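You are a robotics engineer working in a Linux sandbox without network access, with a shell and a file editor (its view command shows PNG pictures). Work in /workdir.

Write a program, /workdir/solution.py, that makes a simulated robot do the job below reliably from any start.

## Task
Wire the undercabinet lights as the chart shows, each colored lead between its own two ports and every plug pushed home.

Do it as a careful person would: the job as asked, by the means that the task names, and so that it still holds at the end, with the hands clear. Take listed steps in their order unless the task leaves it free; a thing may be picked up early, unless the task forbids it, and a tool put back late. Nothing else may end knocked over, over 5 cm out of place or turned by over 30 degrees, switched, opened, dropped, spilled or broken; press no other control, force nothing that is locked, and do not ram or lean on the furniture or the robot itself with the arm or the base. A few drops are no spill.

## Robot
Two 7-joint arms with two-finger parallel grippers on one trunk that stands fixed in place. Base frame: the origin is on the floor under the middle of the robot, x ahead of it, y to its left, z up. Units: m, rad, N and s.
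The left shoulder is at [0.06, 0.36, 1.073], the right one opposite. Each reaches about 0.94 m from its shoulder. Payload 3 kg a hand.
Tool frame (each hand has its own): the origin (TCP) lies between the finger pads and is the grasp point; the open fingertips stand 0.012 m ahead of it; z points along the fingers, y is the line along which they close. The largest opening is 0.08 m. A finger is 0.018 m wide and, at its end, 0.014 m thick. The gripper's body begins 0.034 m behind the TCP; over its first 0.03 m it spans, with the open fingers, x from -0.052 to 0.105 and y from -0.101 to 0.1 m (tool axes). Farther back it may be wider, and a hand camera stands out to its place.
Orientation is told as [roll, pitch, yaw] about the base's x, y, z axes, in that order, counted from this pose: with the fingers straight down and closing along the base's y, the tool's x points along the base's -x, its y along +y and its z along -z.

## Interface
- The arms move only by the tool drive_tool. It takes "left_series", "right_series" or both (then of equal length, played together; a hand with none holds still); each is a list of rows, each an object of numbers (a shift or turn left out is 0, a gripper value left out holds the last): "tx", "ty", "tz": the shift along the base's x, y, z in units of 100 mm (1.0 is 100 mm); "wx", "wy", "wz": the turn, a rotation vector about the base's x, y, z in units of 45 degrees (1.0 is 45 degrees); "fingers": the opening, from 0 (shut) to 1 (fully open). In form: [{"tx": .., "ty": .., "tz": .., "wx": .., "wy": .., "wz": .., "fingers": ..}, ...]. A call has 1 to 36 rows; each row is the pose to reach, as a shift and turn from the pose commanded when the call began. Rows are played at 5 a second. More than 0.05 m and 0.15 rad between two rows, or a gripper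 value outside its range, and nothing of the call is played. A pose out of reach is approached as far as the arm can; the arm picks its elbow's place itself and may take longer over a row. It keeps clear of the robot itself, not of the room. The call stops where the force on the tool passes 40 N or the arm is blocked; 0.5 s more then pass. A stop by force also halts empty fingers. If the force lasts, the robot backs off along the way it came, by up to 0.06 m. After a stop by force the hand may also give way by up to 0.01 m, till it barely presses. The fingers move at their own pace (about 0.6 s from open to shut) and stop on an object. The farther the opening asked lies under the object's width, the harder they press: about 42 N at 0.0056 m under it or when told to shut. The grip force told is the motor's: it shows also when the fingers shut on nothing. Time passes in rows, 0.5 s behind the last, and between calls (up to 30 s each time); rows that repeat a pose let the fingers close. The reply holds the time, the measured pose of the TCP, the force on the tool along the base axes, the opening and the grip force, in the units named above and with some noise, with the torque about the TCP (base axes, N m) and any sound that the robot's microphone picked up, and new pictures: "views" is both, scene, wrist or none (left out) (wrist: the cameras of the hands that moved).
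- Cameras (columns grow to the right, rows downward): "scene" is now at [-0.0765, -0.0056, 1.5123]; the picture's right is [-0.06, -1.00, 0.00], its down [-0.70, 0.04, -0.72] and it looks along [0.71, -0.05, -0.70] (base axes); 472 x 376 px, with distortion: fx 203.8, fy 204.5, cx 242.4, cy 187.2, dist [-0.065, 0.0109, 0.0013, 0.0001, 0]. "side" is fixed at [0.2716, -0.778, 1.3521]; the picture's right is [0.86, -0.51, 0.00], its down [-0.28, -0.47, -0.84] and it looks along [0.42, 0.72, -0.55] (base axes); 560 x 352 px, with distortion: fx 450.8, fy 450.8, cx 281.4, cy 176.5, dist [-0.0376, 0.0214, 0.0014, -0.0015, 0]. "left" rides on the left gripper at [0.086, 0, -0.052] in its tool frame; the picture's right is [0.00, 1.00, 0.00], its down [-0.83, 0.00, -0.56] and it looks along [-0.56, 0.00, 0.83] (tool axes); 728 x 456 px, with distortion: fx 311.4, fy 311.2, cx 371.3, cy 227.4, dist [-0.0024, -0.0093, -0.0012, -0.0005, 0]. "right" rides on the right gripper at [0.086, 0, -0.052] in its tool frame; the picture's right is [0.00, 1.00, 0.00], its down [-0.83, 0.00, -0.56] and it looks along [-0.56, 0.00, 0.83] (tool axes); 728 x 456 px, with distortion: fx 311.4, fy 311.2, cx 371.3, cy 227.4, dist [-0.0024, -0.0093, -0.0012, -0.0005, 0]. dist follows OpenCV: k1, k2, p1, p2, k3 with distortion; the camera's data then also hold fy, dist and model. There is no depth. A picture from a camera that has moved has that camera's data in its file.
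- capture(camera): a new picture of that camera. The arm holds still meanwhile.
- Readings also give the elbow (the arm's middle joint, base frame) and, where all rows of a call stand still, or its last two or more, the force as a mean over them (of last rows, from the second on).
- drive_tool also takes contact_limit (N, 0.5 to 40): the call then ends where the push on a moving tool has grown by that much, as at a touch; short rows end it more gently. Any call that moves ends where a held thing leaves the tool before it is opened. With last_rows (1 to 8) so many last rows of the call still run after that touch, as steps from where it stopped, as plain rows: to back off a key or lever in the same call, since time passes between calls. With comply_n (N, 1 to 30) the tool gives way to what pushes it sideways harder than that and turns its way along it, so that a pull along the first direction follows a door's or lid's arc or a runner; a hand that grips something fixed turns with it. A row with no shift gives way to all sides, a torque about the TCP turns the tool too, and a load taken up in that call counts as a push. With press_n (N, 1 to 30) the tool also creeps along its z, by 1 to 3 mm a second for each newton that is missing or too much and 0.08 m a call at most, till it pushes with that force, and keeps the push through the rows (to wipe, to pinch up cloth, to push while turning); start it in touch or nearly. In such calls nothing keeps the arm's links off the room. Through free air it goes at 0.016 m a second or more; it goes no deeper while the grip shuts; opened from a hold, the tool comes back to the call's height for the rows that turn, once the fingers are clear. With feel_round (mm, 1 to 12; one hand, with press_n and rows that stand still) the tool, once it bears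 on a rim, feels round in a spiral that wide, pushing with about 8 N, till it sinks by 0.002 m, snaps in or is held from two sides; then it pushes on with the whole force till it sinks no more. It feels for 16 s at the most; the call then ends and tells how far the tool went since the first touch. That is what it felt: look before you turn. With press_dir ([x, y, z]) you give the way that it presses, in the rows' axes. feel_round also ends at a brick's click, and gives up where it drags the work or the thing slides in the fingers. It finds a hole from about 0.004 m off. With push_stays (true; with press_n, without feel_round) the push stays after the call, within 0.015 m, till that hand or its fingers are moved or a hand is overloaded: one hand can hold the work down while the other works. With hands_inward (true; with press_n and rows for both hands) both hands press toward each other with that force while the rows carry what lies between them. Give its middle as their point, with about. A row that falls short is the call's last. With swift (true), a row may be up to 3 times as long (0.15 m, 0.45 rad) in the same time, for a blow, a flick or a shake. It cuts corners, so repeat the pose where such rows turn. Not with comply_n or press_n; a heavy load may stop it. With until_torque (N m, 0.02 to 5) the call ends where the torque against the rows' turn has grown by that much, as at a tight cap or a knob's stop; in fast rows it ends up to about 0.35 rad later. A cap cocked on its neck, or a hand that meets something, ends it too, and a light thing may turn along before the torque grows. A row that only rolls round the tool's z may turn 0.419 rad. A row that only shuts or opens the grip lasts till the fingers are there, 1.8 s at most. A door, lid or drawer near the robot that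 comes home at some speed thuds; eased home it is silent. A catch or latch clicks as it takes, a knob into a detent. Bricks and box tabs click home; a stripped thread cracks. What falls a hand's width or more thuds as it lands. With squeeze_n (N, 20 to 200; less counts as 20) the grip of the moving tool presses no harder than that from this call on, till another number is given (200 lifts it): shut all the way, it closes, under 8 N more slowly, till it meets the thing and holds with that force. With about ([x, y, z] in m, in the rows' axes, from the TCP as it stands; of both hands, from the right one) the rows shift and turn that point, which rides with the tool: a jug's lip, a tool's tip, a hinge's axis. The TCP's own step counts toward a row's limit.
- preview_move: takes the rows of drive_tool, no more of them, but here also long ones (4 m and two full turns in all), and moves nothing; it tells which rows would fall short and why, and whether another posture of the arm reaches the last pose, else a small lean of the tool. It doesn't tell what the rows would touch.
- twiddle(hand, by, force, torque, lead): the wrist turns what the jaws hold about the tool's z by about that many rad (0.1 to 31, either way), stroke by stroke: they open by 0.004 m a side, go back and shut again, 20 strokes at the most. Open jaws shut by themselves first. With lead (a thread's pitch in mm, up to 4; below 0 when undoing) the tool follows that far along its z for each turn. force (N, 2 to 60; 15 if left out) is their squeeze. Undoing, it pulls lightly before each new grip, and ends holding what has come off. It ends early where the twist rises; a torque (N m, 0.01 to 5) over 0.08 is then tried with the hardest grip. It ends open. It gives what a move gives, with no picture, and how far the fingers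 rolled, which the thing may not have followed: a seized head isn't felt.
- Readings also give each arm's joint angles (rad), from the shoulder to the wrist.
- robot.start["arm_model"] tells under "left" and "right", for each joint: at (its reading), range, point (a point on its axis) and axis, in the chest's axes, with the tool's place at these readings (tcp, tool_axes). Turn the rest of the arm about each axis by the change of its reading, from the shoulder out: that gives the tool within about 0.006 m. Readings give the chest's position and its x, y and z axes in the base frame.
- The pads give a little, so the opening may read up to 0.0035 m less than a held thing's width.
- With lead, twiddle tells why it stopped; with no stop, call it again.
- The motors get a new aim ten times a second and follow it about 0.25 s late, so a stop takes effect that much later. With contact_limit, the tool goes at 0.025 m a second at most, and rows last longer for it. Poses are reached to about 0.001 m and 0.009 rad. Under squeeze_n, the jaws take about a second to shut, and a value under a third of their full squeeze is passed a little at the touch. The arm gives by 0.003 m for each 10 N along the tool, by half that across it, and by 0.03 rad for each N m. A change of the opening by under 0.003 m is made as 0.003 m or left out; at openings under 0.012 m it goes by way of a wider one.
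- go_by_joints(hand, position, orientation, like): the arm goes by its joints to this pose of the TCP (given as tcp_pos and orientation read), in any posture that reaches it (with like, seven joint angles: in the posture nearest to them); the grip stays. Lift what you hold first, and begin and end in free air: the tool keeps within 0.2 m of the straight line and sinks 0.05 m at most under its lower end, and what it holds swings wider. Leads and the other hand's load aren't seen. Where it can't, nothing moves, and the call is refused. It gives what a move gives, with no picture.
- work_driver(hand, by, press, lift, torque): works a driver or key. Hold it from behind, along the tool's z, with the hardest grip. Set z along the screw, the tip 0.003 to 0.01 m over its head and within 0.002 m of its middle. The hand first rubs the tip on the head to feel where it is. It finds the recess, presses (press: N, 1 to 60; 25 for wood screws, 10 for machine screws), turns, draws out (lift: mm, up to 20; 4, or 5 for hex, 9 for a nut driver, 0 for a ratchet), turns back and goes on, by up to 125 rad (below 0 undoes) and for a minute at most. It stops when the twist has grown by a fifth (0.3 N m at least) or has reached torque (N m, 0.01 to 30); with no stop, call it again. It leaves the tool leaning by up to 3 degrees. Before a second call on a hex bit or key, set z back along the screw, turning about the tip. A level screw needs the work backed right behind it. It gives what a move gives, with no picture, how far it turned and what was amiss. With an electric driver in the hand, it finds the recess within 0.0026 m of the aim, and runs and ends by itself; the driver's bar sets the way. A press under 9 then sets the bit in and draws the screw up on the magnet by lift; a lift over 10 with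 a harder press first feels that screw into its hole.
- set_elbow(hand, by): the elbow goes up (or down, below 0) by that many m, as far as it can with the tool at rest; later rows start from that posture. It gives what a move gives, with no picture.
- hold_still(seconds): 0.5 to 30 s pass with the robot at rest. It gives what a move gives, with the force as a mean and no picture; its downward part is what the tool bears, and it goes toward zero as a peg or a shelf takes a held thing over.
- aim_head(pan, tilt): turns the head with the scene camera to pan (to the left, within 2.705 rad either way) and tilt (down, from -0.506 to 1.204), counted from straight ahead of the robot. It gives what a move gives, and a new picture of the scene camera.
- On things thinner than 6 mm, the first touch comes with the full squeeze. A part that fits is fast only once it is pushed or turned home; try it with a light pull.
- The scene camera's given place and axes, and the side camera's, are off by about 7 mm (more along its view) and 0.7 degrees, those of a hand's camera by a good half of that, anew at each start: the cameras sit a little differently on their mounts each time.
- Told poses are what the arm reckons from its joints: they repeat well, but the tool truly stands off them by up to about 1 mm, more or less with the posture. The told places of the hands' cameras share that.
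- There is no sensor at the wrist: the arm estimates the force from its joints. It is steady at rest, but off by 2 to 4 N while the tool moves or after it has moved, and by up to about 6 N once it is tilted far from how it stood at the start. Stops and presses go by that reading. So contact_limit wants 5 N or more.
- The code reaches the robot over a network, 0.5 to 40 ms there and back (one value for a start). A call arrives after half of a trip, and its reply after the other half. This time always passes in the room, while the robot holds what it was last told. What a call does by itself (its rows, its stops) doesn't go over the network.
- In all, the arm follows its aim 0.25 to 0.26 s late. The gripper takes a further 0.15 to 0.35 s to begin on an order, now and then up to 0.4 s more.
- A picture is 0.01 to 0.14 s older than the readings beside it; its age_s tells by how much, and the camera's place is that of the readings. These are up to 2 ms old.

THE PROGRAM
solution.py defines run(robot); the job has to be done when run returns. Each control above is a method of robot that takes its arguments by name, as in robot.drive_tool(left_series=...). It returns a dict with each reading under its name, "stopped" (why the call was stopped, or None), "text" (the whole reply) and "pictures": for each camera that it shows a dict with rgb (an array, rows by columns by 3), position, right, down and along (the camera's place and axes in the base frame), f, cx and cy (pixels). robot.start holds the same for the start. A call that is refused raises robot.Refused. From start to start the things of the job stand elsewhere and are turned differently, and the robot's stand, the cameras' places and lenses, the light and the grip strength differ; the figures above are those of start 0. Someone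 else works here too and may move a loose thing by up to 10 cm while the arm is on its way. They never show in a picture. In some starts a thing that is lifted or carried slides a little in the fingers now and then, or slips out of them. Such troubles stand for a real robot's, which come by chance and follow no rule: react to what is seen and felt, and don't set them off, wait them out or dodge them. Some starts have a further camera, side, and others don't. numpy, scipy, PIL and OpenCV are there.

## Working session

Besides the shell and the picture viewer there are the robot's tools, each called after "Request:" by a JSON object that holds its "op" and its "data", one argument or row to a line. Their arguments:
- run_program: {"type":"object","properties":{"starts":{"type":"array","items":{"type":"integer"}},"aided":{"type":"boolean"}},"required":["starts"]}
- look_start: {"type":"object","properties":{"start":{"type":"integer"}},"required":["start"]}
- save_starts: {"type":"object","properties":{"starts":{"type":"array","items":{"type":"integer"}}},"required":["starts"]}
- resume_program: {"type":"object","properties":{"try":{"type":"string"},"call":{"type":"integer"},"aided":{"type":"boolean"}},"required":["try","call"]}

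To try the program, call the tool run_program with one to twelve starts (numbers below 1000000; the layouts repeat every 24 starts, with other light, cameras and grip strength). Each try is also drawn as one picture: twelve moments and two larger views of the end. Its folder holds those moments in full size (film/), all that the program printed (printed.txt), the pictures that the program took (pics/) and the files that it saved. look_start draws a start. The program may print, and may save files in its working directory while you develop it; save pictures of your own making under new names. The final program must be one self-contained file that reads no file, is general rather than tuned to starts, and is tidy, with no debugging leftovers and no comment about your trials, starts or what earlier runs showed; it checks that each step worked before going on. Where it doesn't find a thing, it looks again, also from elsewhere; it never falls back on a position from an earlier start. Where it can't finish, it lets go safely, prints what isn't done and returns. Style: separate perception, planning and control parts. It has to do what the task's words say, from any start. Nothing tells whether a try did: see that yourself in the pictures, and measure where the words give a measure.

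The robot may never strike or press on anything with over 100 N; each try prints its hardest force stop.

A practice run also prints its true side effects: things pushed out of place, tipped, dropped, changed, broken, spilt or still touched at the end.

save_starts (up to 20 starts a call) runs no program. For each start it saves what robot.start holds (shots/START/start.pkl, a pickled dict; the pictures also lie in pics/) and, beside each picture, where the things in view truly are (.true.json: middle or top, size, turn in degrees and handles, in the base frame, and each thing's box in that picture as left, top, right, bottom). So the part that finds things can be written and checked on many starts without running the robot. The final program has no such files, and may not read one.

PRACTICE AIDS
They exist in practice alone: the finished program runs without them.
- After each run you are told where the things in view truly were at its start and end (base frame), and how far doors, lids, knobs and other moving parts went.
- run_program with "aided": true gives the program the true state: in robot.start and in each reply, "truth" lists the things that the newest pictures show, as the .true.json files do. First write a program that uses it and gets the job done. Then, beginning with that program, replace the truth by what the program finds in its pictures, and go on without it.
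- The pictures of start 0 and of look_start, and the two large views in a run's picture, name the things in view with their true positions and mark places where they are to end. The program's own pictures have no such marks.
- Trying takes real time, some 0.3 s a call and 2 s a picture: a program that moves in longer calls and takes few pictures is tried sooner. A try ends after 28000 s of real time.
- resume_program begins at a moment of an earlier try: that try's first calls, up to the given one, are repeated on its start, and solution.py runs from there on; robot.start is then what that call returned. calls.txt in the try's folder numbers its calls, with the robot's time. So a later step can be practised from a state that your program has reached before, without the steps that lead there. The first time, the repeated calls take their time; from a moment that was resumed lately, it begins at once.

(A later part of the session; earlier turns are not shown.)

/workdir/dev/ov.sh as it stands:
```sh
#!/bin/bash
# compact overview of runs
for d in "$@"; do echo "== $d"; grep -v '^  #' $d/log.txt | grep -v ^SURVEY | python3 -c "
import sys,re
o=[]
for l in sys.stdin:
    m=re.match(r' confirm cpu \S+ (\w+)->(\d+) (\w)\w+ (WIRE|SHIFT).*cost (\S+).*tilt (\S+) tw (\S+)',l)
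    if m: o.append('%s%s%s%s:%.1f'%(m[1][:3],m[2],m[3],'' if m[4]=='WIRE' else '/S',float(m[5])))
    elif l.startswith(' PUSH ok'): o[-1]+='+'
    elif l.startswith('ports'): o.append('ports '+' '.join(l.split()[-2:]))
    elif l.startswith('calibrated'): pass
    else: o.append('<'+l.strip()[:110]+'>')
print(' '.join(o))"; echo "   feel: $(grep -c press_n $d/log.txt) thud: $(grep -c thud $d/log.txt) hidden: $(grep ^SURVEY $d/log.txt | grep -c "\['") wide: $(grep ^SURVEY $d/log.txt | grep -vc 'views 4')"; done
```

View /workdir/runs/013_start1020/film.png

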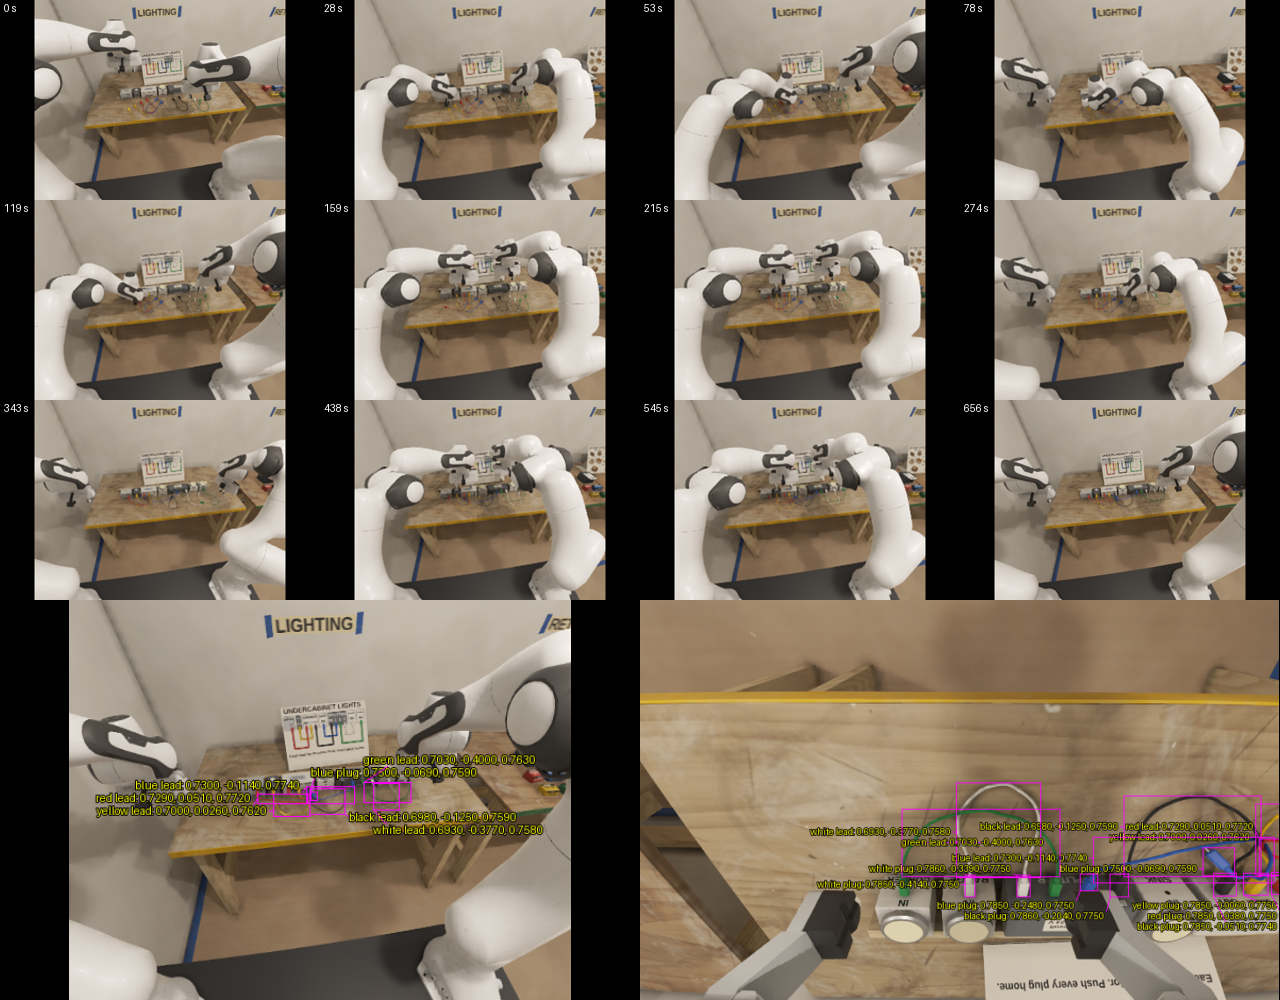

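```bash
cd /workdir/dev; cat seq.py; cat lib.py; grep -n "SURVEY\|confirm cpu\|!!" ../runs/013_start1020/log.txt | cut -c1-250
```

```text
from lib import *
# seq.py run first last : per errand: survey view near the errand, top view, hover, line-up
R=Run(sys.argv[1]);S=R.of('survey');rows=[]
for n in map(int,sys.argv[2:]):
    i,e=S[n];j=S[n+1][0] if n+1<len(S) else len(R.L);rest={x['kind']:x for x in R.L[i+1:j]}
    E=R.errand(rest['confirm']['errand'] if 'confirm' in rest else e['errand']) if e['errand'] else None
    c=E.plug.pose.p[1] if E else 0
    top=topview([R.plug(p) for p in e['plugs']],R.ports,E,1100)[:330];x0=int(np.clip((0.5-c)*1100-240,0,620));top=top[:,x0:x0+480].copy()
    cv2.putText(top,str(n),(5,320),0,0.8,(255,255,255),2)
    V=[R.view(v) for v in e['views'][:2]];v=min(V,key=lambda v:abs(v.pose.p[1]-c))
    u=int(np.clip(v.project([-0.08,c,0])[0]-240,0,248))
    t=[top,v.rgb[:330,u:u+480][::-1,::-1]]
    for k,sl in (('hover',np.s_[40:370,130:610]),('line',np.s_[120:450,210:530])):
        t.append(R.view(rest[k]['view']).rgb[sl][::-1,::-1] if k in rest else np.zeros((456,728,3),np.uint8)[sl])
    rows.append(np.hstack(t))
save(np.vstack(rows))
import glob,json,pickle,os,sys,time
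from PIL import Image
HERE=os.path.dirname(os.path.abspath(__file__))
for _f in sorted(glob.glob(HERE+'/src/*.py')): exec(compile(open(_f).read(),_f,'exec'))
def picture(path):
    d=json.load(open(path.replace('.png','.json')));d['rgb']=np.array(Image.open(path).convert('RGB'));return d
def truth(s):
    T={}
    for f in glob.glob(f'{HERE}/../shots/{s%24}/pics/*.true.json'):
        for t in json.load(open(f))['things']:
            if 'plug' in t['name']: T[(t['name'].split()[0],tuple(t['centre']))]=t
    return [(k[0],np.array(k[1]),np.radians(t['yaw']+90),t['tilt']) for k,t in T.items()]
def save(im,name='a'): Image.fromarray(np.clip(im,0,255).astype(np.uint8)).save(f'{HERE}/../v/{name}.png')
RGB={'red':(255,40,40),'yellow':(255,220,0),'blue':(40,100,255),'black':(200,0,200),'white':(255,255,255),'green':(0,220,0)}
def paint(v):
    return sum(np.clip(v.evidence[c][...,None]*0.5+0.5,0,1)*(v.evidence[c][...,None]>-0.9)*(abs(v.evidence[c][...,None])>1e-6)*np.clip(v.evidence[c][...,None]+0.3,0,1)*np.array(RGB[c]) for c in COLOURS)
def crop_overlay(v,pose,size=0.045,px=300,img=None):
    c=v.project(pose.p);r=size*v.pixels_per_metre(pose.p);k=px/(2*r)
    M=np.array([[k,0,px/2-k*c[0]],[0,k,px/2-k*c[1]]])
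    im=cv2.warpAffine(v.rgb if img is None else img,M,(px,px),flags=cv2.INTER_CUBIC)
    for q in v.project(np.vstack([outline(pose,v.pose.p)[0],pose.apply([[PIN_TIP,0,0]])])):
        cv2.circle(im,tuple(np.round(M@np.r_[q,1]).astype(int)),1,(0,255,255),-1)
    return im
def grid(tiles,cols):
    tiles=list(tiles)+[tiles[0]*0]*(-len(tiles)%cols)
    return np.vstack([np.hstack(tiles[i:i+cols]) for i in range(0,len(tiles),cols)])
def rr(p):
    h,r,ro=Rotation.from_matrix(p.axes).as_euler('ZYX',degrees=True);return -r,ro
def draw_leads(v,items):
    im=v.rgb.copy()
    for c,p,cord in items:
        cv2.polylines(im,[(v.project(cord)*8).round().astype(np.int32)],False,(0,255,255) if c!='white' else (0,0,255),1,cv2.LINE_AA,3)
        for q in v.project(outline(p,v.pose.p)[0]): cv2.circle(im,tuple(np.round(q).astype(int)),0,(0,255,255) if c!='white' else (0,0,255),-1)
    return im
def topview(plugs,ports,errand=None,k=1500,extra=()):
    im=np.full((int(0.33*k),int(1.0*k),3),(150,125,95),np.uint8)
    f=lambda P:(np.stack([(0.5-np.asarray(P)[...,1])*k,(0.03-np.asarray(P)[...,0])*k],-1)*8).round().astype(np.int32)
    cv2.line(im,(0,int(.03*k)),(k,int(.03*k)),(0,0,0))
    for p in ports: cv2.circle(im,tuple(f(p)),24,(0,0,0),-1,cv2.LINE_AA,3)
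    col=dict(RGB,black=(0,0,0))
    for p in plugs:
        cv2.polylines(im,[f(p.cord)],False,col[p.colour],4,cv2.LINE_AA,3)
        cv2.fillConvexPoly(im,f(p.pose.apply([(.014,.007,0),(.024,0,0),(.014,-.007,0),(-.012,-.007,0),(-.024,0,0),(-.012,.007,0)])),col[p.colour],cv2.LINE_AA,3)
    for e in extra: cv2.polylines(im,[f(e)],False,(255,255,255),1,cv2.LINE_AA,3)
    if errand:
        g=errand.grasp
        for T in [g.tool]+([errand.rest] if errand.rest else []):
            for s in (-1,1): cv2.polylines(im,[f(T.apply([(x,s*(g.opening/2+y),.012) for x,y in((-.009,0),(.009,0),(.009,.014),(-.009,.014))]))],True,(0,255,255),1,cv2.LINE_AA,3)
            cv2.polylines(im,[f(T.apply([(-.021,-.101,-.034),(.021,-.101,-.034),(.021,.101,-.034),(-.021,.101,-.034)]))],True,(0,255,255),1,cv2.LINE_AA,3)
        cv2.circle(im,tuple(f(ports[errand.port])),48,(0,255,255),1,cv2.LINE_AA,3)
    return im
class Run:
    def __init__(s,name):
        s.dir=f'{HERE}/../runs/{name}';s.L=pickle.load(open(s.dir+'/log.pkl','rb'));s.files={}
        for f in sorted(glob.glob(s.dir+'/pics/*.json')):
            if 'true' in f: continue
            d=json.load(open(f));s.files.setdefault((tuple(d['position']),tuple(d['along'])),[]).append(f[:-5]+'.png')
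        s.order={}
        for e in s.L:
            if e['kind']=='setup': s.ports=e['ports'];s.chart=e['chart'];s.bench={k:Pose(*a[2:]) for k,a in e['arms'].items()};s.sh={k:b.inverse().apply(SHOULDERS[k]) for k,b in s.bench.items()}
            for v in e.get('views',[])+([e['view']] if 'view' in e else []): s.order.setdefault(v['told'][:2],set()).add(v['told'][2])
    def view(s,v):
        fs=s.files[v['told'][:2]];calls=sorted(s.order[v['told'][:2]]);f=fs[len(fs)-len(calls)+calls.index(v['told'][2])]
        r=View(picture(f),v['opening'],Pose(*v['mount']));r.pose=Pose(v['p'],v['axes']);r.file=f;return r
    def plug(s,p): return Plug(p[0],Pose(p[1],p[2]),*p[3:])
    def errand(s,e):
        return Errand(s.plug(e['plug']),e['port'],Grasp(e['side'],Pose(*e['tool']),e['opening'],e.get('width',0.014),e.get('tail',0.01*bool(e.get('on_cord'))),Pose(*e['grip']),e['cost']),e['cost'],e['rest'] and Pose(*e['rest']))
    def of(s,kind): return [(i,e) for i,e in enumerate(s.L) if e['kind']==kind]
    def scene(s,e): return Scene([s.plug(p) for p in e['plugs']],s.ports,s.sh,[Pose(*m) for m in e.get('misses',[])])
def el(e): return e and '%s->%d %s %s cost %.2f plug %s h%.0f tilt %.0f'%(e.plug.colour,e.port,e.grasp.side,'WIRE' if e.rest is None else 'SHIFT %s h%.0f d%.0f'%(((e.rest@e.grasp.grip).p[:2]*1000).round(),np.degrees((e.rest@e.grasp.grip).heading),1000*np.linalg.norm(e.grasp.grip.p)),e.cost,(e.plug.pose.p*1000).round(),np.degrees(e.plug.pose.heading),np.degrees(np.arcsin(e.grasp.grip.axes[2,0])))
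26:SURVEY 0 cpu 1.2 views 4 plugs 12  filled [] red->2 left WIRE cost 0.61 plug [-42.4, 173.9, 7.0] h23 r0 open 30 tilt 18 tw -10 grip [-4.2, 0.0, 10.2]
29: confirm cpu 0.1 red->2 left WIRE cost 0.61 plug [-42.5, 173.9, 7.0] h23 r0 open 30 tilt 18 tw -10 grip [-4.2, -0.0, 10.2]
42:SURVEY 1 cpu 1.2 views 4 plugs 12  filled [2] yellow->3 right WIRE cost 0.62 plug [-110.3, 276.5, 7.0] h30 r0 open 27 tilt 18 tw 0 grip [-4.2, -0.0, 10.2]
45: confirm cpu 0.1 yellow->3 right WIRE cost 0.62 plug [-110.2, 276.1, 7.0] h30 r-0 open 27 tilt 18 tw 0 grip [-4.2, 0.0, 10.2]
58:SURVEY 2 cpu 1.1 views 4 plugs 12  filled [2, 3] yellow->1 left WIRE cost 0.35 plug [-131.7, 317.7, 7.0] h67 r-0 open 27 tilt 12 tw 0 grip [-1.8, -0.0, 8.4]
61: confirm cpu 0.1 yellow->1 left WIRE cost 0.34 plug [-131.3, 317.6, 7.0] h67 r-0 open 27 tilt 12 tw 0 grip [-1.7, -0.0, 8.4]
74:SURVEY 3 cpu 1.2 views 4 plugs 12  filled [1, 2, 3] red->0 left SHIFT [-110.0, 325.1, 8.0] h-0 r0 cost 3.06 plug [-64.5, 235.1, 7.0] h10 r0 open 18 tilt 12 tw 0 grip [-38.2, 0.6, 14.9]
77: confirm cpu 0.2 red->0 left SHIFT [-110.0, 325.0, 8.0] h-0 r0 cost 3.08 plug [-64.4, 235.0, 7.0] h10 r0 open 18 tilt 12 tw 0 grip [-38.2, 0.0, 14.9]
87:SURVEY 4 cpu 1.0 views 4 plugs 12  filled [1, 2, 3] red->0 left WIRE cost 0.51 plug [-118.4, 349.9, 13.8] h45 r-25 open 27 tilt 18 tw 0 grip [-4.3, 0.0, 4.8]
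90: confirm cpu 0.1 red->0 left WIRE cost 0.50 plug [-117.7, 350.3, 12.3] h45 r-24 open 27 tilt 18 tw 0 grip [-4.4, -0.0, 4.8]
103:SURVEY 5 cpu 1.1 views 4 plugs 12  filled [0, 1, 2, 3] green->11 right WIRE cost 0.33 plug [-79.4, -349.4, 7.0] h-23 r-0 open 27 tilt 12 tw 0 grip [-1.8, -0.0, 8.4]
106: confirm cpu 0.1 green->11 right WIRE cost 0.33 plug [-79.5, -349.3, 7.0] h-22 r-0 open 27 tilt 12 tw 0 grip [-1.8, -0.0, 8.4]
119:SURVEY 6 cpu 1.1 views 4 plugs 12  filled [0, 1, 2, 3, 11] white->9 right WIRE cost 0.33 plug [-64.2, -206.7, 7.0] h5 r-0 open 27 tilt 12 tw 0 grip [-1.8, -0.0, 8.4]
122: confirm cpu 0.1 white->9 right WIRE cost 0.33 plug [-64.1, -206.8, 7.0] h4 r-0 open 27 tilt 12 tw 0 grip [-1.8, 0.0, 8.4]
135:SURVEY 7 cpu 1.2 views 4 plugs 12  filled [0, 1, 2, 3, 9, 11] white->10 right WIRE cost 0.35 plug [-48.5, -248.1, 7.0] h11 r0 open 27 tilt 12 tw 0 grip [-1.8, -0.0, 8.3]
138: confirm cpu 0.1 white->10 right WIRE cost 0.36 plug [-48.4, -247.4, 7.0] h11 r-0 open 27 tilt 12 tw 0 grip [-1.8, -0.0, 8.3]
141:!! take Setback something kept the fingers from coming down
146:SURVEY 8 cpu 1.3 views 4 plugs 12  filled [0, 1, 2, 3, 9, 11] black->6 right WIRE cost 0.33 plug [-58.7, -113.1, 6.9] h14 r-0 open 27 tilt 12 tw 0 grip [-1.7, -0.0, 8.4]
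149: confirm cpu 0.1 black->6 right WIRE cost 0.33 plug [-58.8, -113.3, 6.9] h14 r-0 open 27 tilt 12 tw 0 grip [-1.7, -0.0, 8.4]
162:SURVEY 9 cpu 1.4 views 4 plugs 12  filled [0, 1, 2, 3, 6, 9, 11] blue->7 right WIRE cost 0.34 plug [-94.9, 54.3, 6.9] h-49 r0 open 27 tilt 12 tw 0 grip [-1.7, 0.0, 8.4]
165: confirm cpu 0.1 blue->7 right WIRE cost 0.34 plug [-95.0, 54.3, 6.9] h-49 r-0 open 27 tilt 12 tw 0 grip [-1.7, 0.0, 8.4]
178:SURVEY 10 cpu 1.3 views 4 plugs 12 ['blue'] filled [0, 1, 2, 3, 6, 7, 9, 11] green->8 right SHIFT [-110.0, -306.5, 8.0] h60 r-0 cost 7.58 plug [-54.7, -261.5, 7.0] h11 r-0 open 18 tilt 8 tw 0 grip [-80.2, -90.2, 23.8]
181: confirm cpu 0.1 green->8 right SHIFT [-110.0, -306.6, 8.0] h60 r-0 cost 7.58 plug [-54.5, -261.6, 7.0] h10 r-0 open 18 tilt 8 tw 0 grip [-80.5, -90.1, 23.9]
191:SURVEY 11 cpu 1.0 views 4 plugs 12 ['blue'] filled [0, 1, 2, 3, 6, 7, 9, 11] black->4 right SHIFT [-140.0, 19.1, 7.9] h0 r0 cost 3.82 plug [-53.3, -40.9, 6.9] h-20 r0 open 18 tilt 12 tw 0 grip [-65.9, 8.6, 20.9]
194: confirm cpu 0.2 black->4 right SHIFT [-140.0, 18.9, 7.9] h0 r-0 cost 3.77 plug [-53.2, -41.1, 6.9] h-18 r-0 open 18 tilt 12 tw 0 grip [-66.2, 6.9, 21.0]
204:SURVEY 12 cpu 1.1 views 4 plugs 12  filled [0, 1, 2, 3, 6, 7, 9, 11] black->4 right WIRE cost 0.43 plug [-152.6, 43.6, 6.9] h40 r-0 open 27 tilt 18 tw 0 grip [-4.2, -0.0, 10.3]
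207: confirm cpu 0.1 black->4 right WIRE cost 0.43 plug [-152.6, 43.5, 6.8] h40 r-0 open 27 tilt 18 tw 0 grip [-4.2, 0.0, 10.3]
220:SURVEY 13 cpu 1.3 views 4 plugs 12  filled [0, 1, 2, 3, 4, 6, 7, 9, 11] green->8 right WIRE cost 0.84 plug [-153.2, -289.6, 10.3] h82 r3 open 31 tilt 18 tw -10 grip [-4.2, -0.0, 9.9]
223: confirm cpu 0.1 green->8 right WIRE cost 0.86 plug [-152.9, -289.5, 10.1] h81 r3 open 31 tilt 18 tw -10 grip [-4.2, 0.0, 9.9]
236:SURVEY 14 cpu 1.0 views 4 plugs 12  filled [0, 1, 2, 3, 4, 6, 7, 8, 9, 11] white->10 right WIRE cost 0.55 plug [-36.5, -300.1, 7.0] h-11 r-0 open 30 tilt 18 tw 10 grip [-4.2, 0.0, 10.2]
239: confirm cpu 0.1 white->10 right WIRE cost 0.58 plug [-36.4, -300.0, 7.0] h-11 r-0 open 27 tilt 24 tw 0 grip [-3.6, 0.0, 11.2]
252:SURVEY 15 cpu 1.0 views 4 plugs 12  filled [0, 1, 2, 3, 4, 6, 7, 8, 9, 10, 11] blue->5 right SHIFT [-65.0, 46.1, 13.7] h0 r-1 cost 10.19 plug [-42.5, 196.1, 12.7] h46 r-1 open 18 tilt 8 tw 0 grip [-45.9, 14.2, 8.5]
255: confirm cpu 0.3 blue->5 right SHIFT [-80.0, 46.0, 12.7] h25 r-5 cost 6.74 plug [-41.0, 196.0, 11.7] h47 r-5 open 24 tilt 15 tw 20 grip [-81.9, -40.1, 32.0]
259:!! take Setback the fingers do not hold the plug
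264:SURVEY 16 cpu 1.0 views 4 plugs 12  filled [0, 1, 2, 3, 4, 6, 7, 8, 9, 10, 11] blue->5 right WIRE cost 10.62 plug [-43.2, 195.7, 13.0] h45 r-0 open 41 tilt 24 tw -32 grip [-3.7, -0.0, 11.0]
267: confirm cpu 0.1 blue->5 right WIRE cost 12.27 plug [-44.1, 195.8, 15.7] h39 r-16 open 35 tilt 24 tw -32 grip [-7.6, 0.0, 7.9]
271:!! take Setback the fingers do not hold the plug
280:SURVEY 17 cpu 3.8 views 12 plugs 12 ['blue'] filled [0, 1, 2, 3, 4, 6, 7, 8, 9, 10, 11] blue->5 right SHIFT [-80.0, 43.8, 28.3] h0 r0 cost 9.37 plug [-43.5, 193.8, 27.3] h39 r0 open 18 tilt 12 tw 0 grip [-39.8, 4.4, 6.0]
283: confirm cpu 0.0 blue->5 right SHIFT [-80.0, 43.8, 28.3] h0 r0 cost 9.37 plug [-43.5, 193.8, 27.3] h39 r0 open 18 tilt 12 tw 0 grip [-39.8, 4.4, 6.0]
290:!! set_down Setback the lead is caught
295:SURVEY 18 cpu 1.2 views 4 plugs 12  filled [0, 1, 2, 3, 4, 6, 7, 8, 9, 10, 11] blue->5 right SHIFT [-80.0, 29.7, 20.0] h-0 r-47 cost 3.60 plug [-45.9, 89.7, 19.0] h-53 r-47 open 18 tilt 48 tw 0 grip [-34.1, -4.4, 30.0]
298: confirm cpu 0.2 blue->5 right SHIFT [-80.0, 29.5, 20.0] h-0 r-46 cost 3.63 plug [-46.0, 89.5, 19.0] h-53 r-46 open 18 tilt 52 tw 0 grip [-31.9, -4.5, 33.9]
305:!! set_down Setback the lead is caught
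310:SURVEY 19 cpu 1.1 views 4 plugs 12  filled [0, 1, 2, 3, 4, 6, 7, 8, 9, 10, 11] blue->5 right SHIFT [-80.0, 33.8, 32.6] h0 r0 cost 5.01 plug [-45.6, 93.8, 31.6] h-28 r0 open 24 tilt 12 tw 20 grip [-54.1, 0.6, 21.5]
313:!! confirm Setback the plug is harder to take than it seemed
318:SURVEY 20 cpu 1.0 views 4 plugs 12  filled [0, 1, 2, 3, 4, 6, 7, 8, 9, 10, 11] blue->5 right WIRE cost 10.25 plug [-46.0, 93.9, 31.3] h-28 r0 open 35 tilt 12 tw 20 grip [-7.7, 0.0, 9.4]
321: confirm cpu 0.1 blue->5 right WIRE cost 10.25 plug [-45.6, 93.5, 30.2] h-29 r-3 open 35 tilt 12 tw 20 grip [-7.9, 0.0, 8.5]
325:!! take Setback the fingers do not hold the plug
330:SURVEY 21 cpu 1.0 views 4 plugs 12  filled [0, 1, 2, 3, 4, 6, 7, 8, 9, 10, 11] blue->5 right SHIFT [-80.0, 30.6, 22.6] h-0 r-39 cost 3.56 plug [-41.9, 90.6, 21.6] h-28 r-39 open 21 tilt 40 tw -10 grip [-37.5, 6.4, 26.9]
333:!! confirm Setback the plug is harder to take than it seemed
338:SURVEY 22 cpu 1.1 views 4 plugs 12  filled [0, 1, 2, 3, 4, 6, 7, 8, 9, 10, 11] blue->5 right SHIFT [-80.0, 25.7, 18.0] h0 r-50 cost 3.89 plug [-34.3, 85.7, 17.0] h-27 r-50 open 18 tilt 50 tw 0 grip [-53.8, 3.8, 37.3]
341: confirm cpu 0.2 blue->5 right SHIFT [-80.0, 25.7, 19.2] h0 r-44 cost 3.89 plug [-34.1, 85.7, 18.2] h-28 r-44 open 18 tilt 45 tw 0 grip [-53.4, 10.3, 37.4]
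348:!! set_down Setback the lead is caught
357:SURVEY 23 cpu 3.9 views 12 plugs 12  filled [0, 1, 2, 3, 4, 6, 7, 8, 9, 10, 11] None
```

```bash
cd /workdir/dev; python seq.py 013_start1020 9 10 11 12
```

```text
(no output)
```

View /workdir/v/a.png

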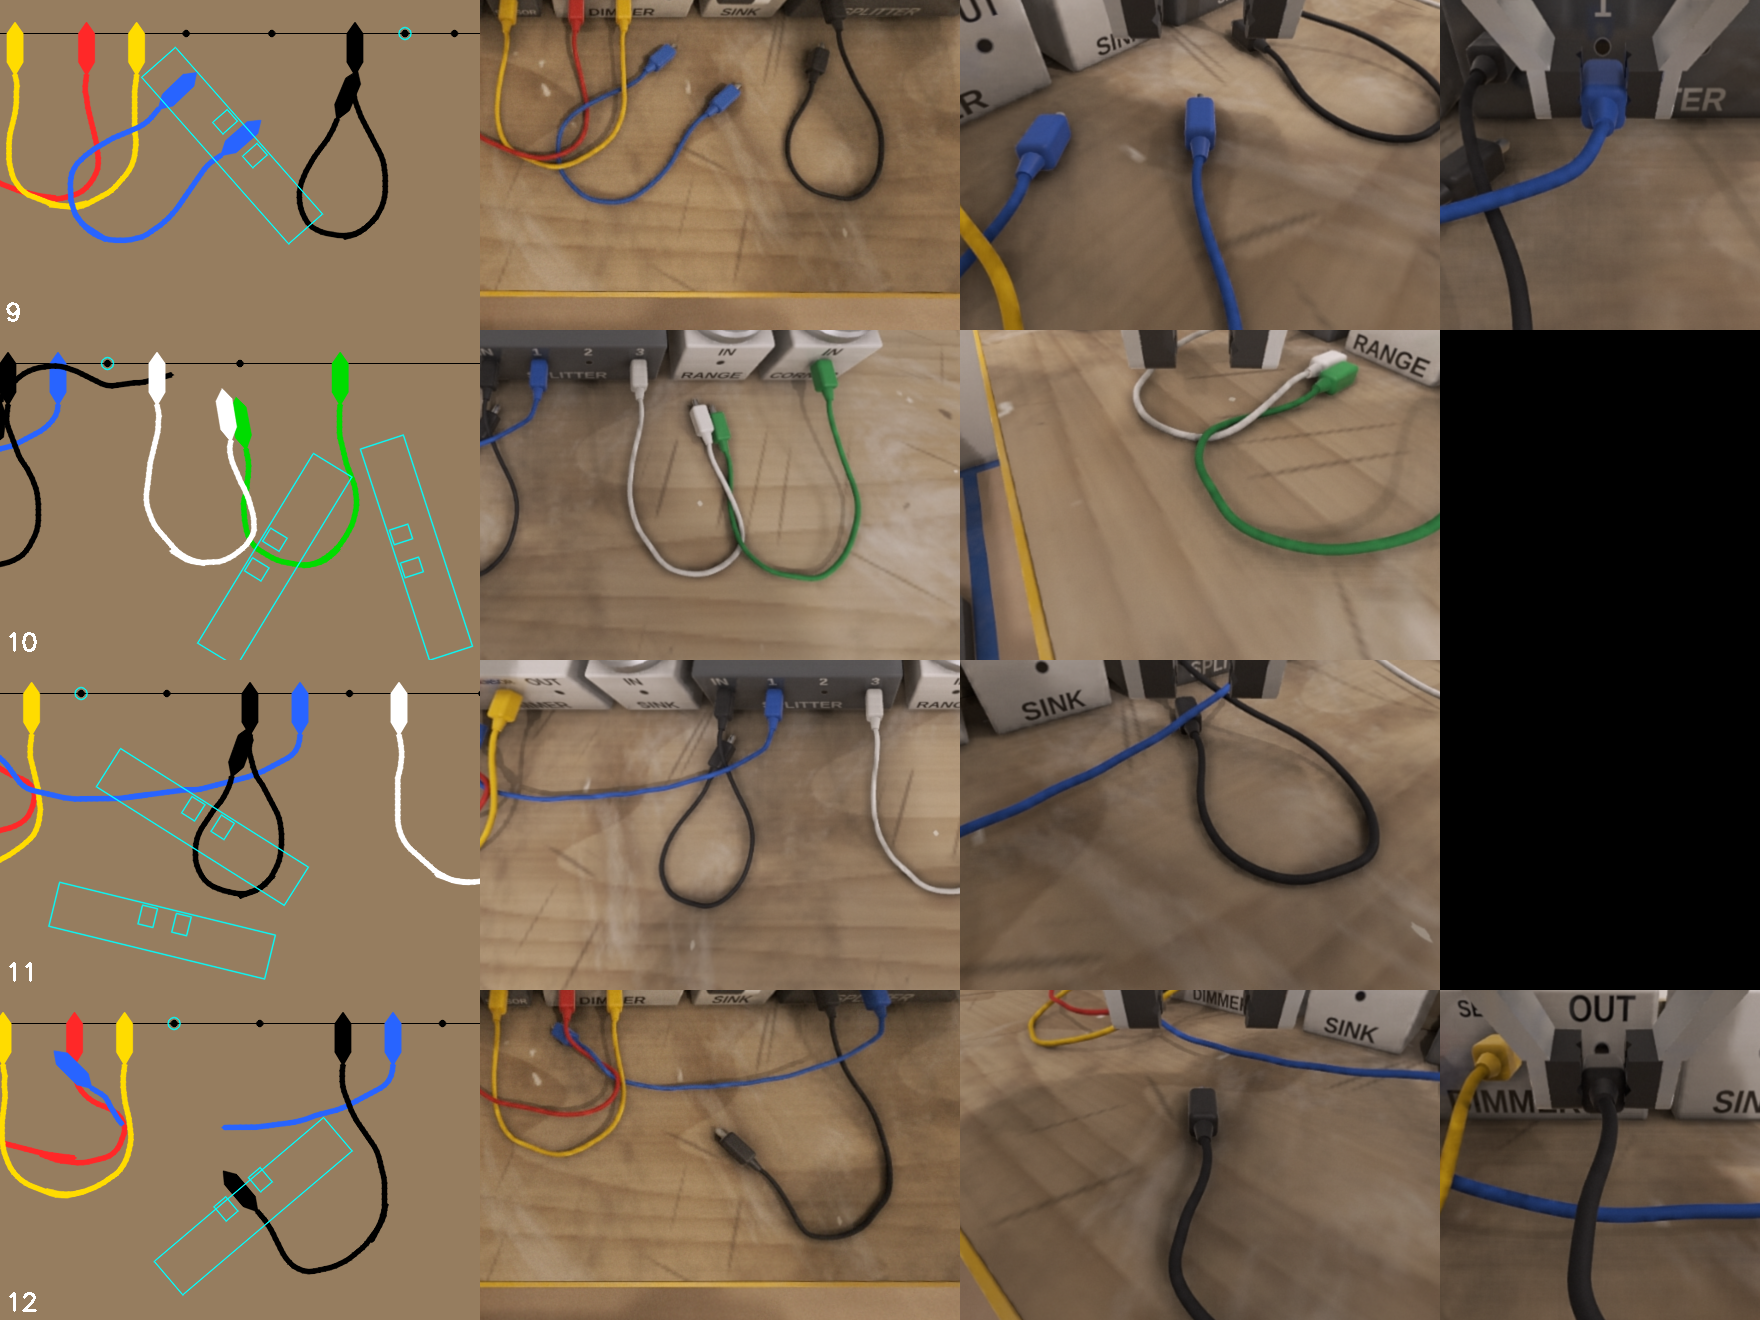

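```bash
cd /workdir/dev; python seq.py 013_start1020 15 17 18 22
```

```text
(no output)
```

View /workdir/v/a.png

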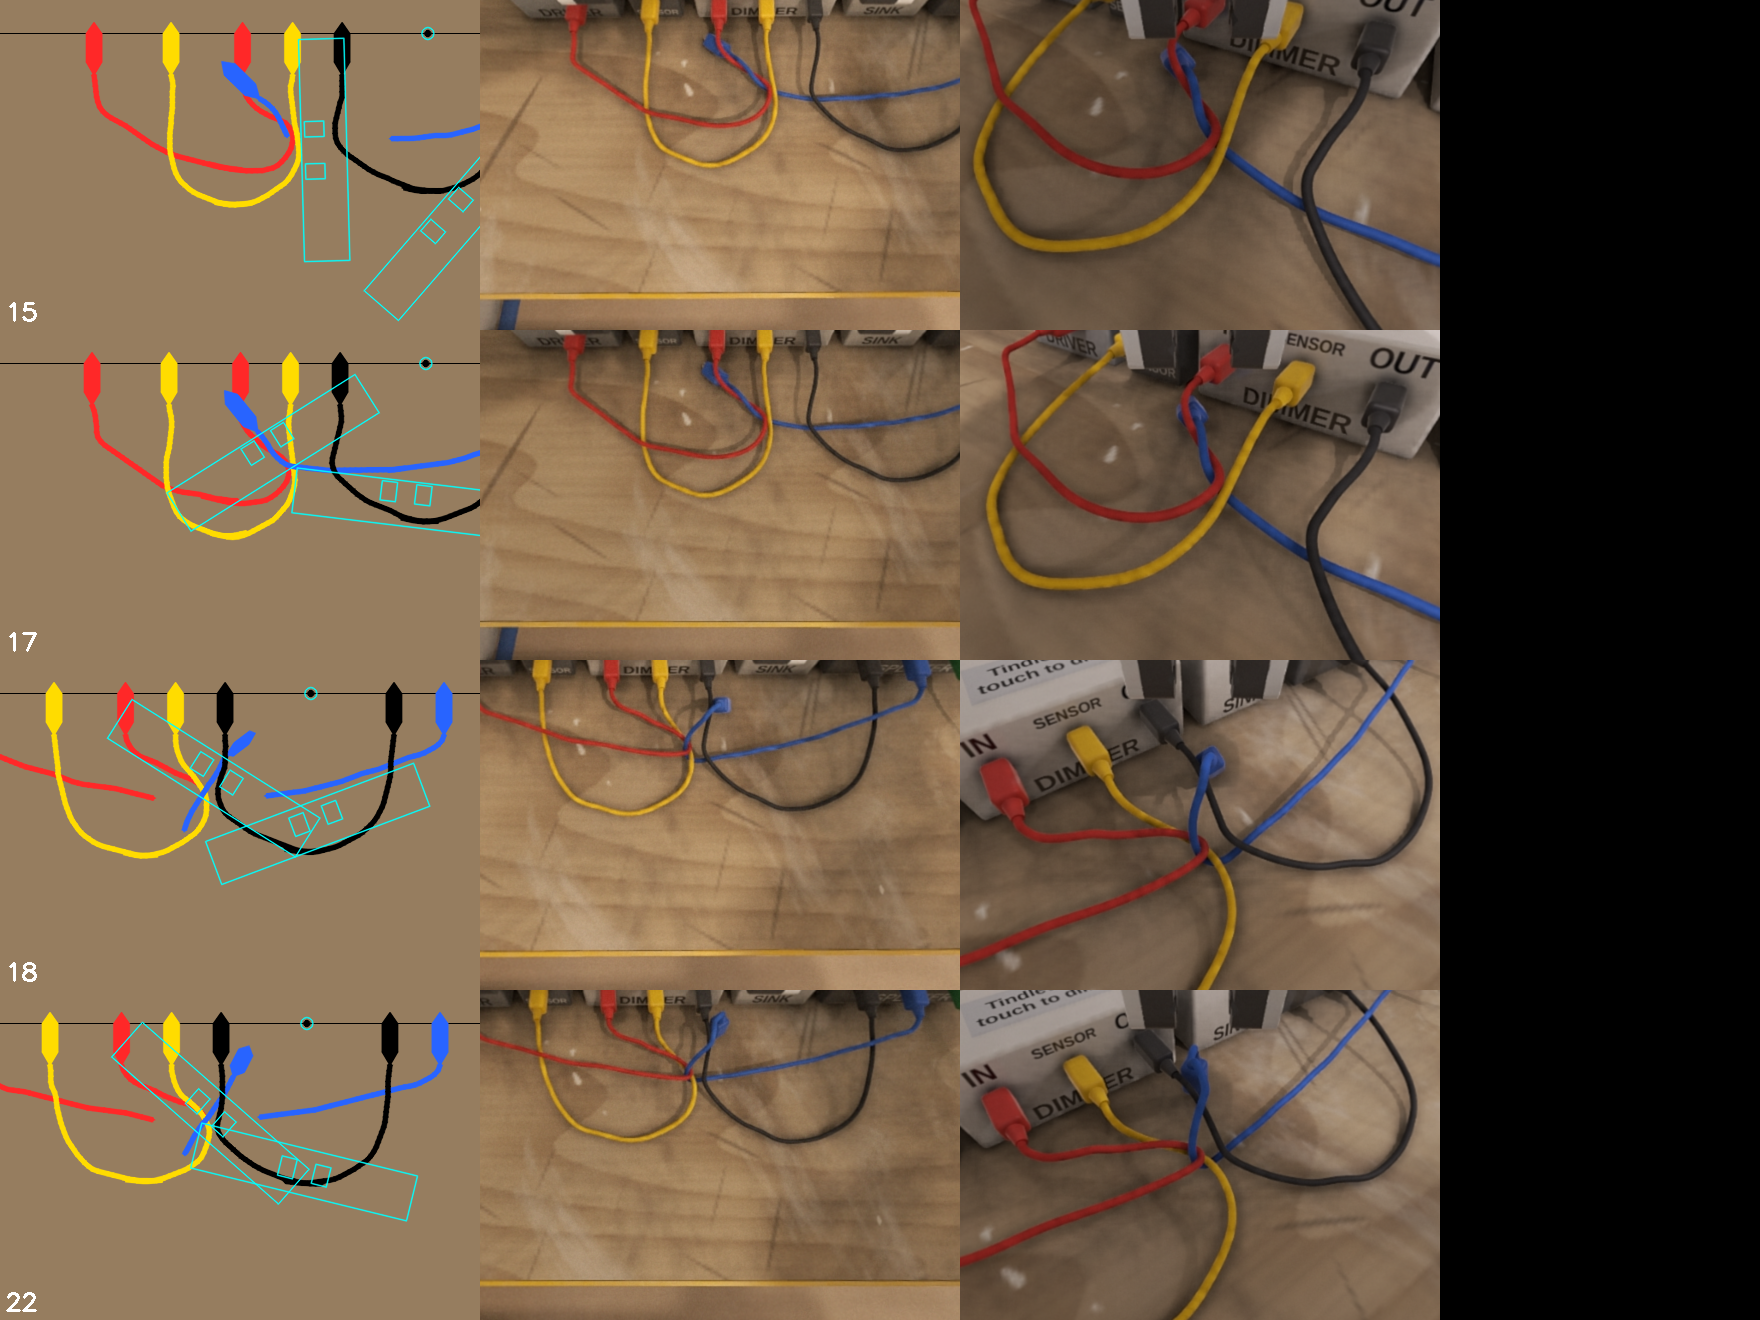

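```bash
cd /workdir/dev; ./ov.sh ../runs/013* | grep -v feel | cut -c1-700
```

```text
== ../runs/013_start1010
ports 0.0345 ryrykbkbgwwg gre11r:0.3+ gre8r:0.3+ whi10r/S:2.8 <!! take Setback the fingers do not hold the plug> <!! confirm Setback the plug is harder to take than it seemed> <!! confirm Setback the plug is harder to take than it seemed> blu5l:0.4+ <!! confirm Setback the plug is harder to take than it seemed> whi9r:0.3+ bla6r:0.6+ blu7r:2.6+ bla4l:0.7+ red0l:0.8+ yel3l:0.6+ red2l/S:3.1 yel1l/S:3.6 yel1l:0.3+ whi10r:0.3+ red2l:1.8+ <INSPECT [0.0, 0.0, -0.8, -1.3, -1.0, -0.8, -4.5, 0.5, 0.8, 0.0, 0.8, 0.5]> <END 479.6>
== ../runs/013_start1011
ports 0.0345 ryrykbkbgwwg blu5r:0.3+ bla6r:0.4+ bla4r:6.9 <PIN 1.7>+ red2l:0.5+ whi10r:0.5+ whi9r:0.7+ blu7r:0.4+ red0l/S:3.2 gre8r:0.6+ gre11r:0.8 <PIN 1.9>+ yel3l:0.6+ red0l:0.3+ yel1l/S:5.4 yel1l:0.4+ <INSPECT [0.9, 0.6, 0.1, 0.4, -0.4, 0.1, -5.1, -0.4, -0.9, -0.9, 0.4, -0.1]> <END 430.6>
== ../runs/013_start1012
ports 0.0345 ryrykbkbgwwg blu7r:2.5+ blu5r:0.6+ whi9r:0.3+ red2l:0.5+ yel3l:0.3+ yel1l:0.4+ red0l:0.4+ gre11r:0.3+ gre8r:0.4+ whi10r:0.3+ bla6r/S:3.6 bla6r:0.3+ bla4l:4.2 <PIN 2.7>+ <INSPECT [0.4, 0.6, -0.4, 0.9, -1.9, -1.1, -0.1, 0.4, 0.1, -0.1, 0.1, -1.9]> <END 413.3>
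== ../runs/013_start1013
ports 0.0345 ryrykbkbgwwg red0l:0.3+ red2l:0.3+ yel3l:0.3+ yel1l/S:3.3 yel1l:0.3+ whi9r:0.3+ whi10r:0.3 <PIN -1.8>+ blu5l:0.5+ bla4l:0.3+ bla6r:1.0+ blu7r/S:4.1 blu7r:0.5+ gre11r:0.3+ gre8r:3.1+ <INSPECT [-0.3, -0.3, -2.0, 0.0, -2.0, 0.0, -4.8, 0.5, 0.5, 0.0, 0.5, 0.3]> <END 440.0>
== ../runs/013_start1014
ports 0.0345 ryrykbkbgwwg yel1l:0.3+ red0l:0.8+ red2l:0.4+ yel3l/S:6.8 yel3l:0.5+ bla4r:0.7+ bla6r:0.6+ whi9r:0.3+ gre8r:0.3+ gre11r:0.5+ whi10r:1.4+ blu7r:0.6+ blu5r:2.1+ <INSPECT [0.5, -0.5, -0.3, 1.0, -1.0, 0.3, -1.3, 0.0, 0.3, 0.0, 0.0, 0.3]> <END 418.2>
== ../runs/013_start1015
ports 0.0348 ryrykbkbgwwg gre11r:0.3+ gre8r:0.3+ whi10r:0.3+ whi9r/S:4.1 whi9r:0.3+ blu5r:0.3+ red2l:0.5+ yel3l:0.6+ red0l:0.3+ yel1l/S:3.5 yel1l:0.3+ blu7r:1.6+ bla4r:0.5+ bla6r/S:3.6 bla6r:0.3+ <INSPECT [0.4, -0.6, -1.6, -1.6, -1.1, 0.6, -0.6, 0.6, 1.1, 1.9, 0.4, -0.4]> <END 476.5>
== ../runs/013_start1016
ports 0.0345 ryrykbkbgwwg yel1l:0.3+ whi10r:0.3+ whi9r:0.3+ red0l:1.9 <PIN -2.9>+ red2l:0.4+ blu5r:0.5+ blu7r/S:3.2 bla4l:0.7+ blu7r:0.3+ gre8r:0.3+ gre11r:0.8+ yel3l/S:9.8 yel3l:0.5+ bla6l/S:7.3 bla6r:0.3+ <INSPECT [-0.5, 0.3, -0.8, 0.0, -1.5, -1.0, -3.5, 0.0, 0.0, 0.8, 0.0, 0.0]> <END 487.0>
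== ../runs/013_start1017
ports 0.0343 ryrykbkbgwwg blu7r:0.4+ red2l:1.6 <PIN 1.7>+ blu5r:0.6+ yel3l:0.5+ yel1l:1.3+ gre11r:1.4+ bla4r:2.3 <PIN -4.6>+ bla6r/S:3.7 red0l/S:3.7 <!! take Setback the fingers do not hold the plug> bla6r:0.4 <PIN 2.0>+ whi9r:0.3+ gre8r:0.3+ whi10r/S:3.3 whi10r:0.4+ <!! confirm Setback the plug is harder to take than it seemed> <!! confirm Setback the plug is harder to take than it seemed> red0l:11.2 <!! set_down Setback the lead is caught> <!! line_up Setback the lead is caught> red0l/S:5.4 red0l:0.4 <PUSH FAILED [-17.6, 343.9, 32.1] h-0 r-2> red0l:0.5+ <INSPECT [-0.3, 0.5, 0.0, 0.8, -1.0, -1.0, -3.8, 0.0, 0.0, 0.0, 0.5, 0.8]> <END 622.8>
== ../runs/013_start1018
ports 0.0345 ryrykbkbgwwg whi9r:0.3+ gre11r:0.3+ gre8r:0.3+ whi10r:0.3+ yel1l:0.4+ red0l:0.4+ red2l:0.9 <PIN -4.1>+ bla4l:0.3+ bla6r:0.6+ blu7r:0.6+ blu5l/S:4.6 blu5l/S:4.5 <!! take Setback the fingers do not hold the plug> blu5l/S:6.0 blu5l:4.7 <PIN 4.6>+ yel3l/S:10.1 <!! take Setback something kept the fingers from coming down> yel3l/S:13.1 <!! set_down Setback the lead is caught> yel3l/S:10.0 yel3l:0.3 <PIN 5.0>+ <INSPECT [0.3, -0.8, 0.5, 1.0, -1.5, 0.0, -4.3, 0.5, 0.0, -0.5, 0.0, -0.3]> <END 539.7>
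== ../runs/013_start1019
ports 0.0345 ryrykbkbgwwg whi10r:0.3+ whi9r:0.5+ bla6r:0.3+ red2l:0.4+ red0l:0.4+ gre8r:0.4+ gre11r:0.9+ blu7r:0.5+ blu5r:0.8+ yel3l:0.5+ bla4r/S:2.9 bla4r:0.7 <PIN -5.2>+ yel1l:9.5 <!! set_down Setback the lead is caught> <!! line_up Setback the lead is caught> yel1l/S:9.0 <!! set_down Setback the lead is caught> yel1l/S:9.1 <!! take Setback something kept the fingers from coming down> yel1l/S:6.3 <!! set_down Setback the lead is caught> yel1l/S:10.4 <!! take Setback the fingers do not hold the plug> yel1l/S:9.0 yel1l:0.3+ <INSPECT [1.8, 0.0, -1.0, -1.3, -0.5, 0.5, -4.5, 1.3, 0.5, 0.0, 0.5, -1.3]> <END 562.0>
== ../runs/013_start1020
ports 0.0345 ryrykbkbgwwg red2l:0.6+ yel3r:0.6+ yel1l:0.3+ red0l/S:3.1 red0l:0.5+ gre11r:0.3+ whi9r:0.3+ whi10r:0.4 <!! take Setback something kept the fingers from coming down> bla6r:0.3+ blu7r:0.3+ gre8r/S:7.6 bla4r/S:3.8 bla4r:0.4+ gre8r:0.9+ whi10r:0.6+ blu5r/S:6.7 <!! take Setback the fingers do not hold the plug> blu5r:12.3 <!! take Setback the fingers do not hold the plug> blu5r/S:9.4 <!! set_down Setback the lead is caught> blu5r/S:3.6 <!! set_down Setback the lead is caught> <!! confirm Setback the plug is harder to take than it seemed> blu5r:10.2 <!! take Setback the fingers do not hold the plug> <!! confirm Setback the plug is harder to take than it seemed> blu5r/S:3.9 <!! set_dow
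== ../runs/013_start1021
ports 0.0345 ryrykbkbgwwg blu5r:0.4+ bla4r/S:3.0 bla6r:0.3+ blu7r:0.4+ bla4l:0.6+ gre8r:0.6+ gre11r:1.1 <PIN -4.6>+ whi10r:0.6+ whi9r/S:4.6 whi9r:0.3+ red2l:1.4 <PIN 2.0>+ yel3l:0.6+ yel1l:0.3+ red0l/S:7.9 red0l:0.9+ <INSPECT [0.4, 1.1, -0.4, -0.6, -0.4, -0.4, -4.4, -0.4, 1.4, 0.6, 1.4, 0.9]> <END 514.3>
```

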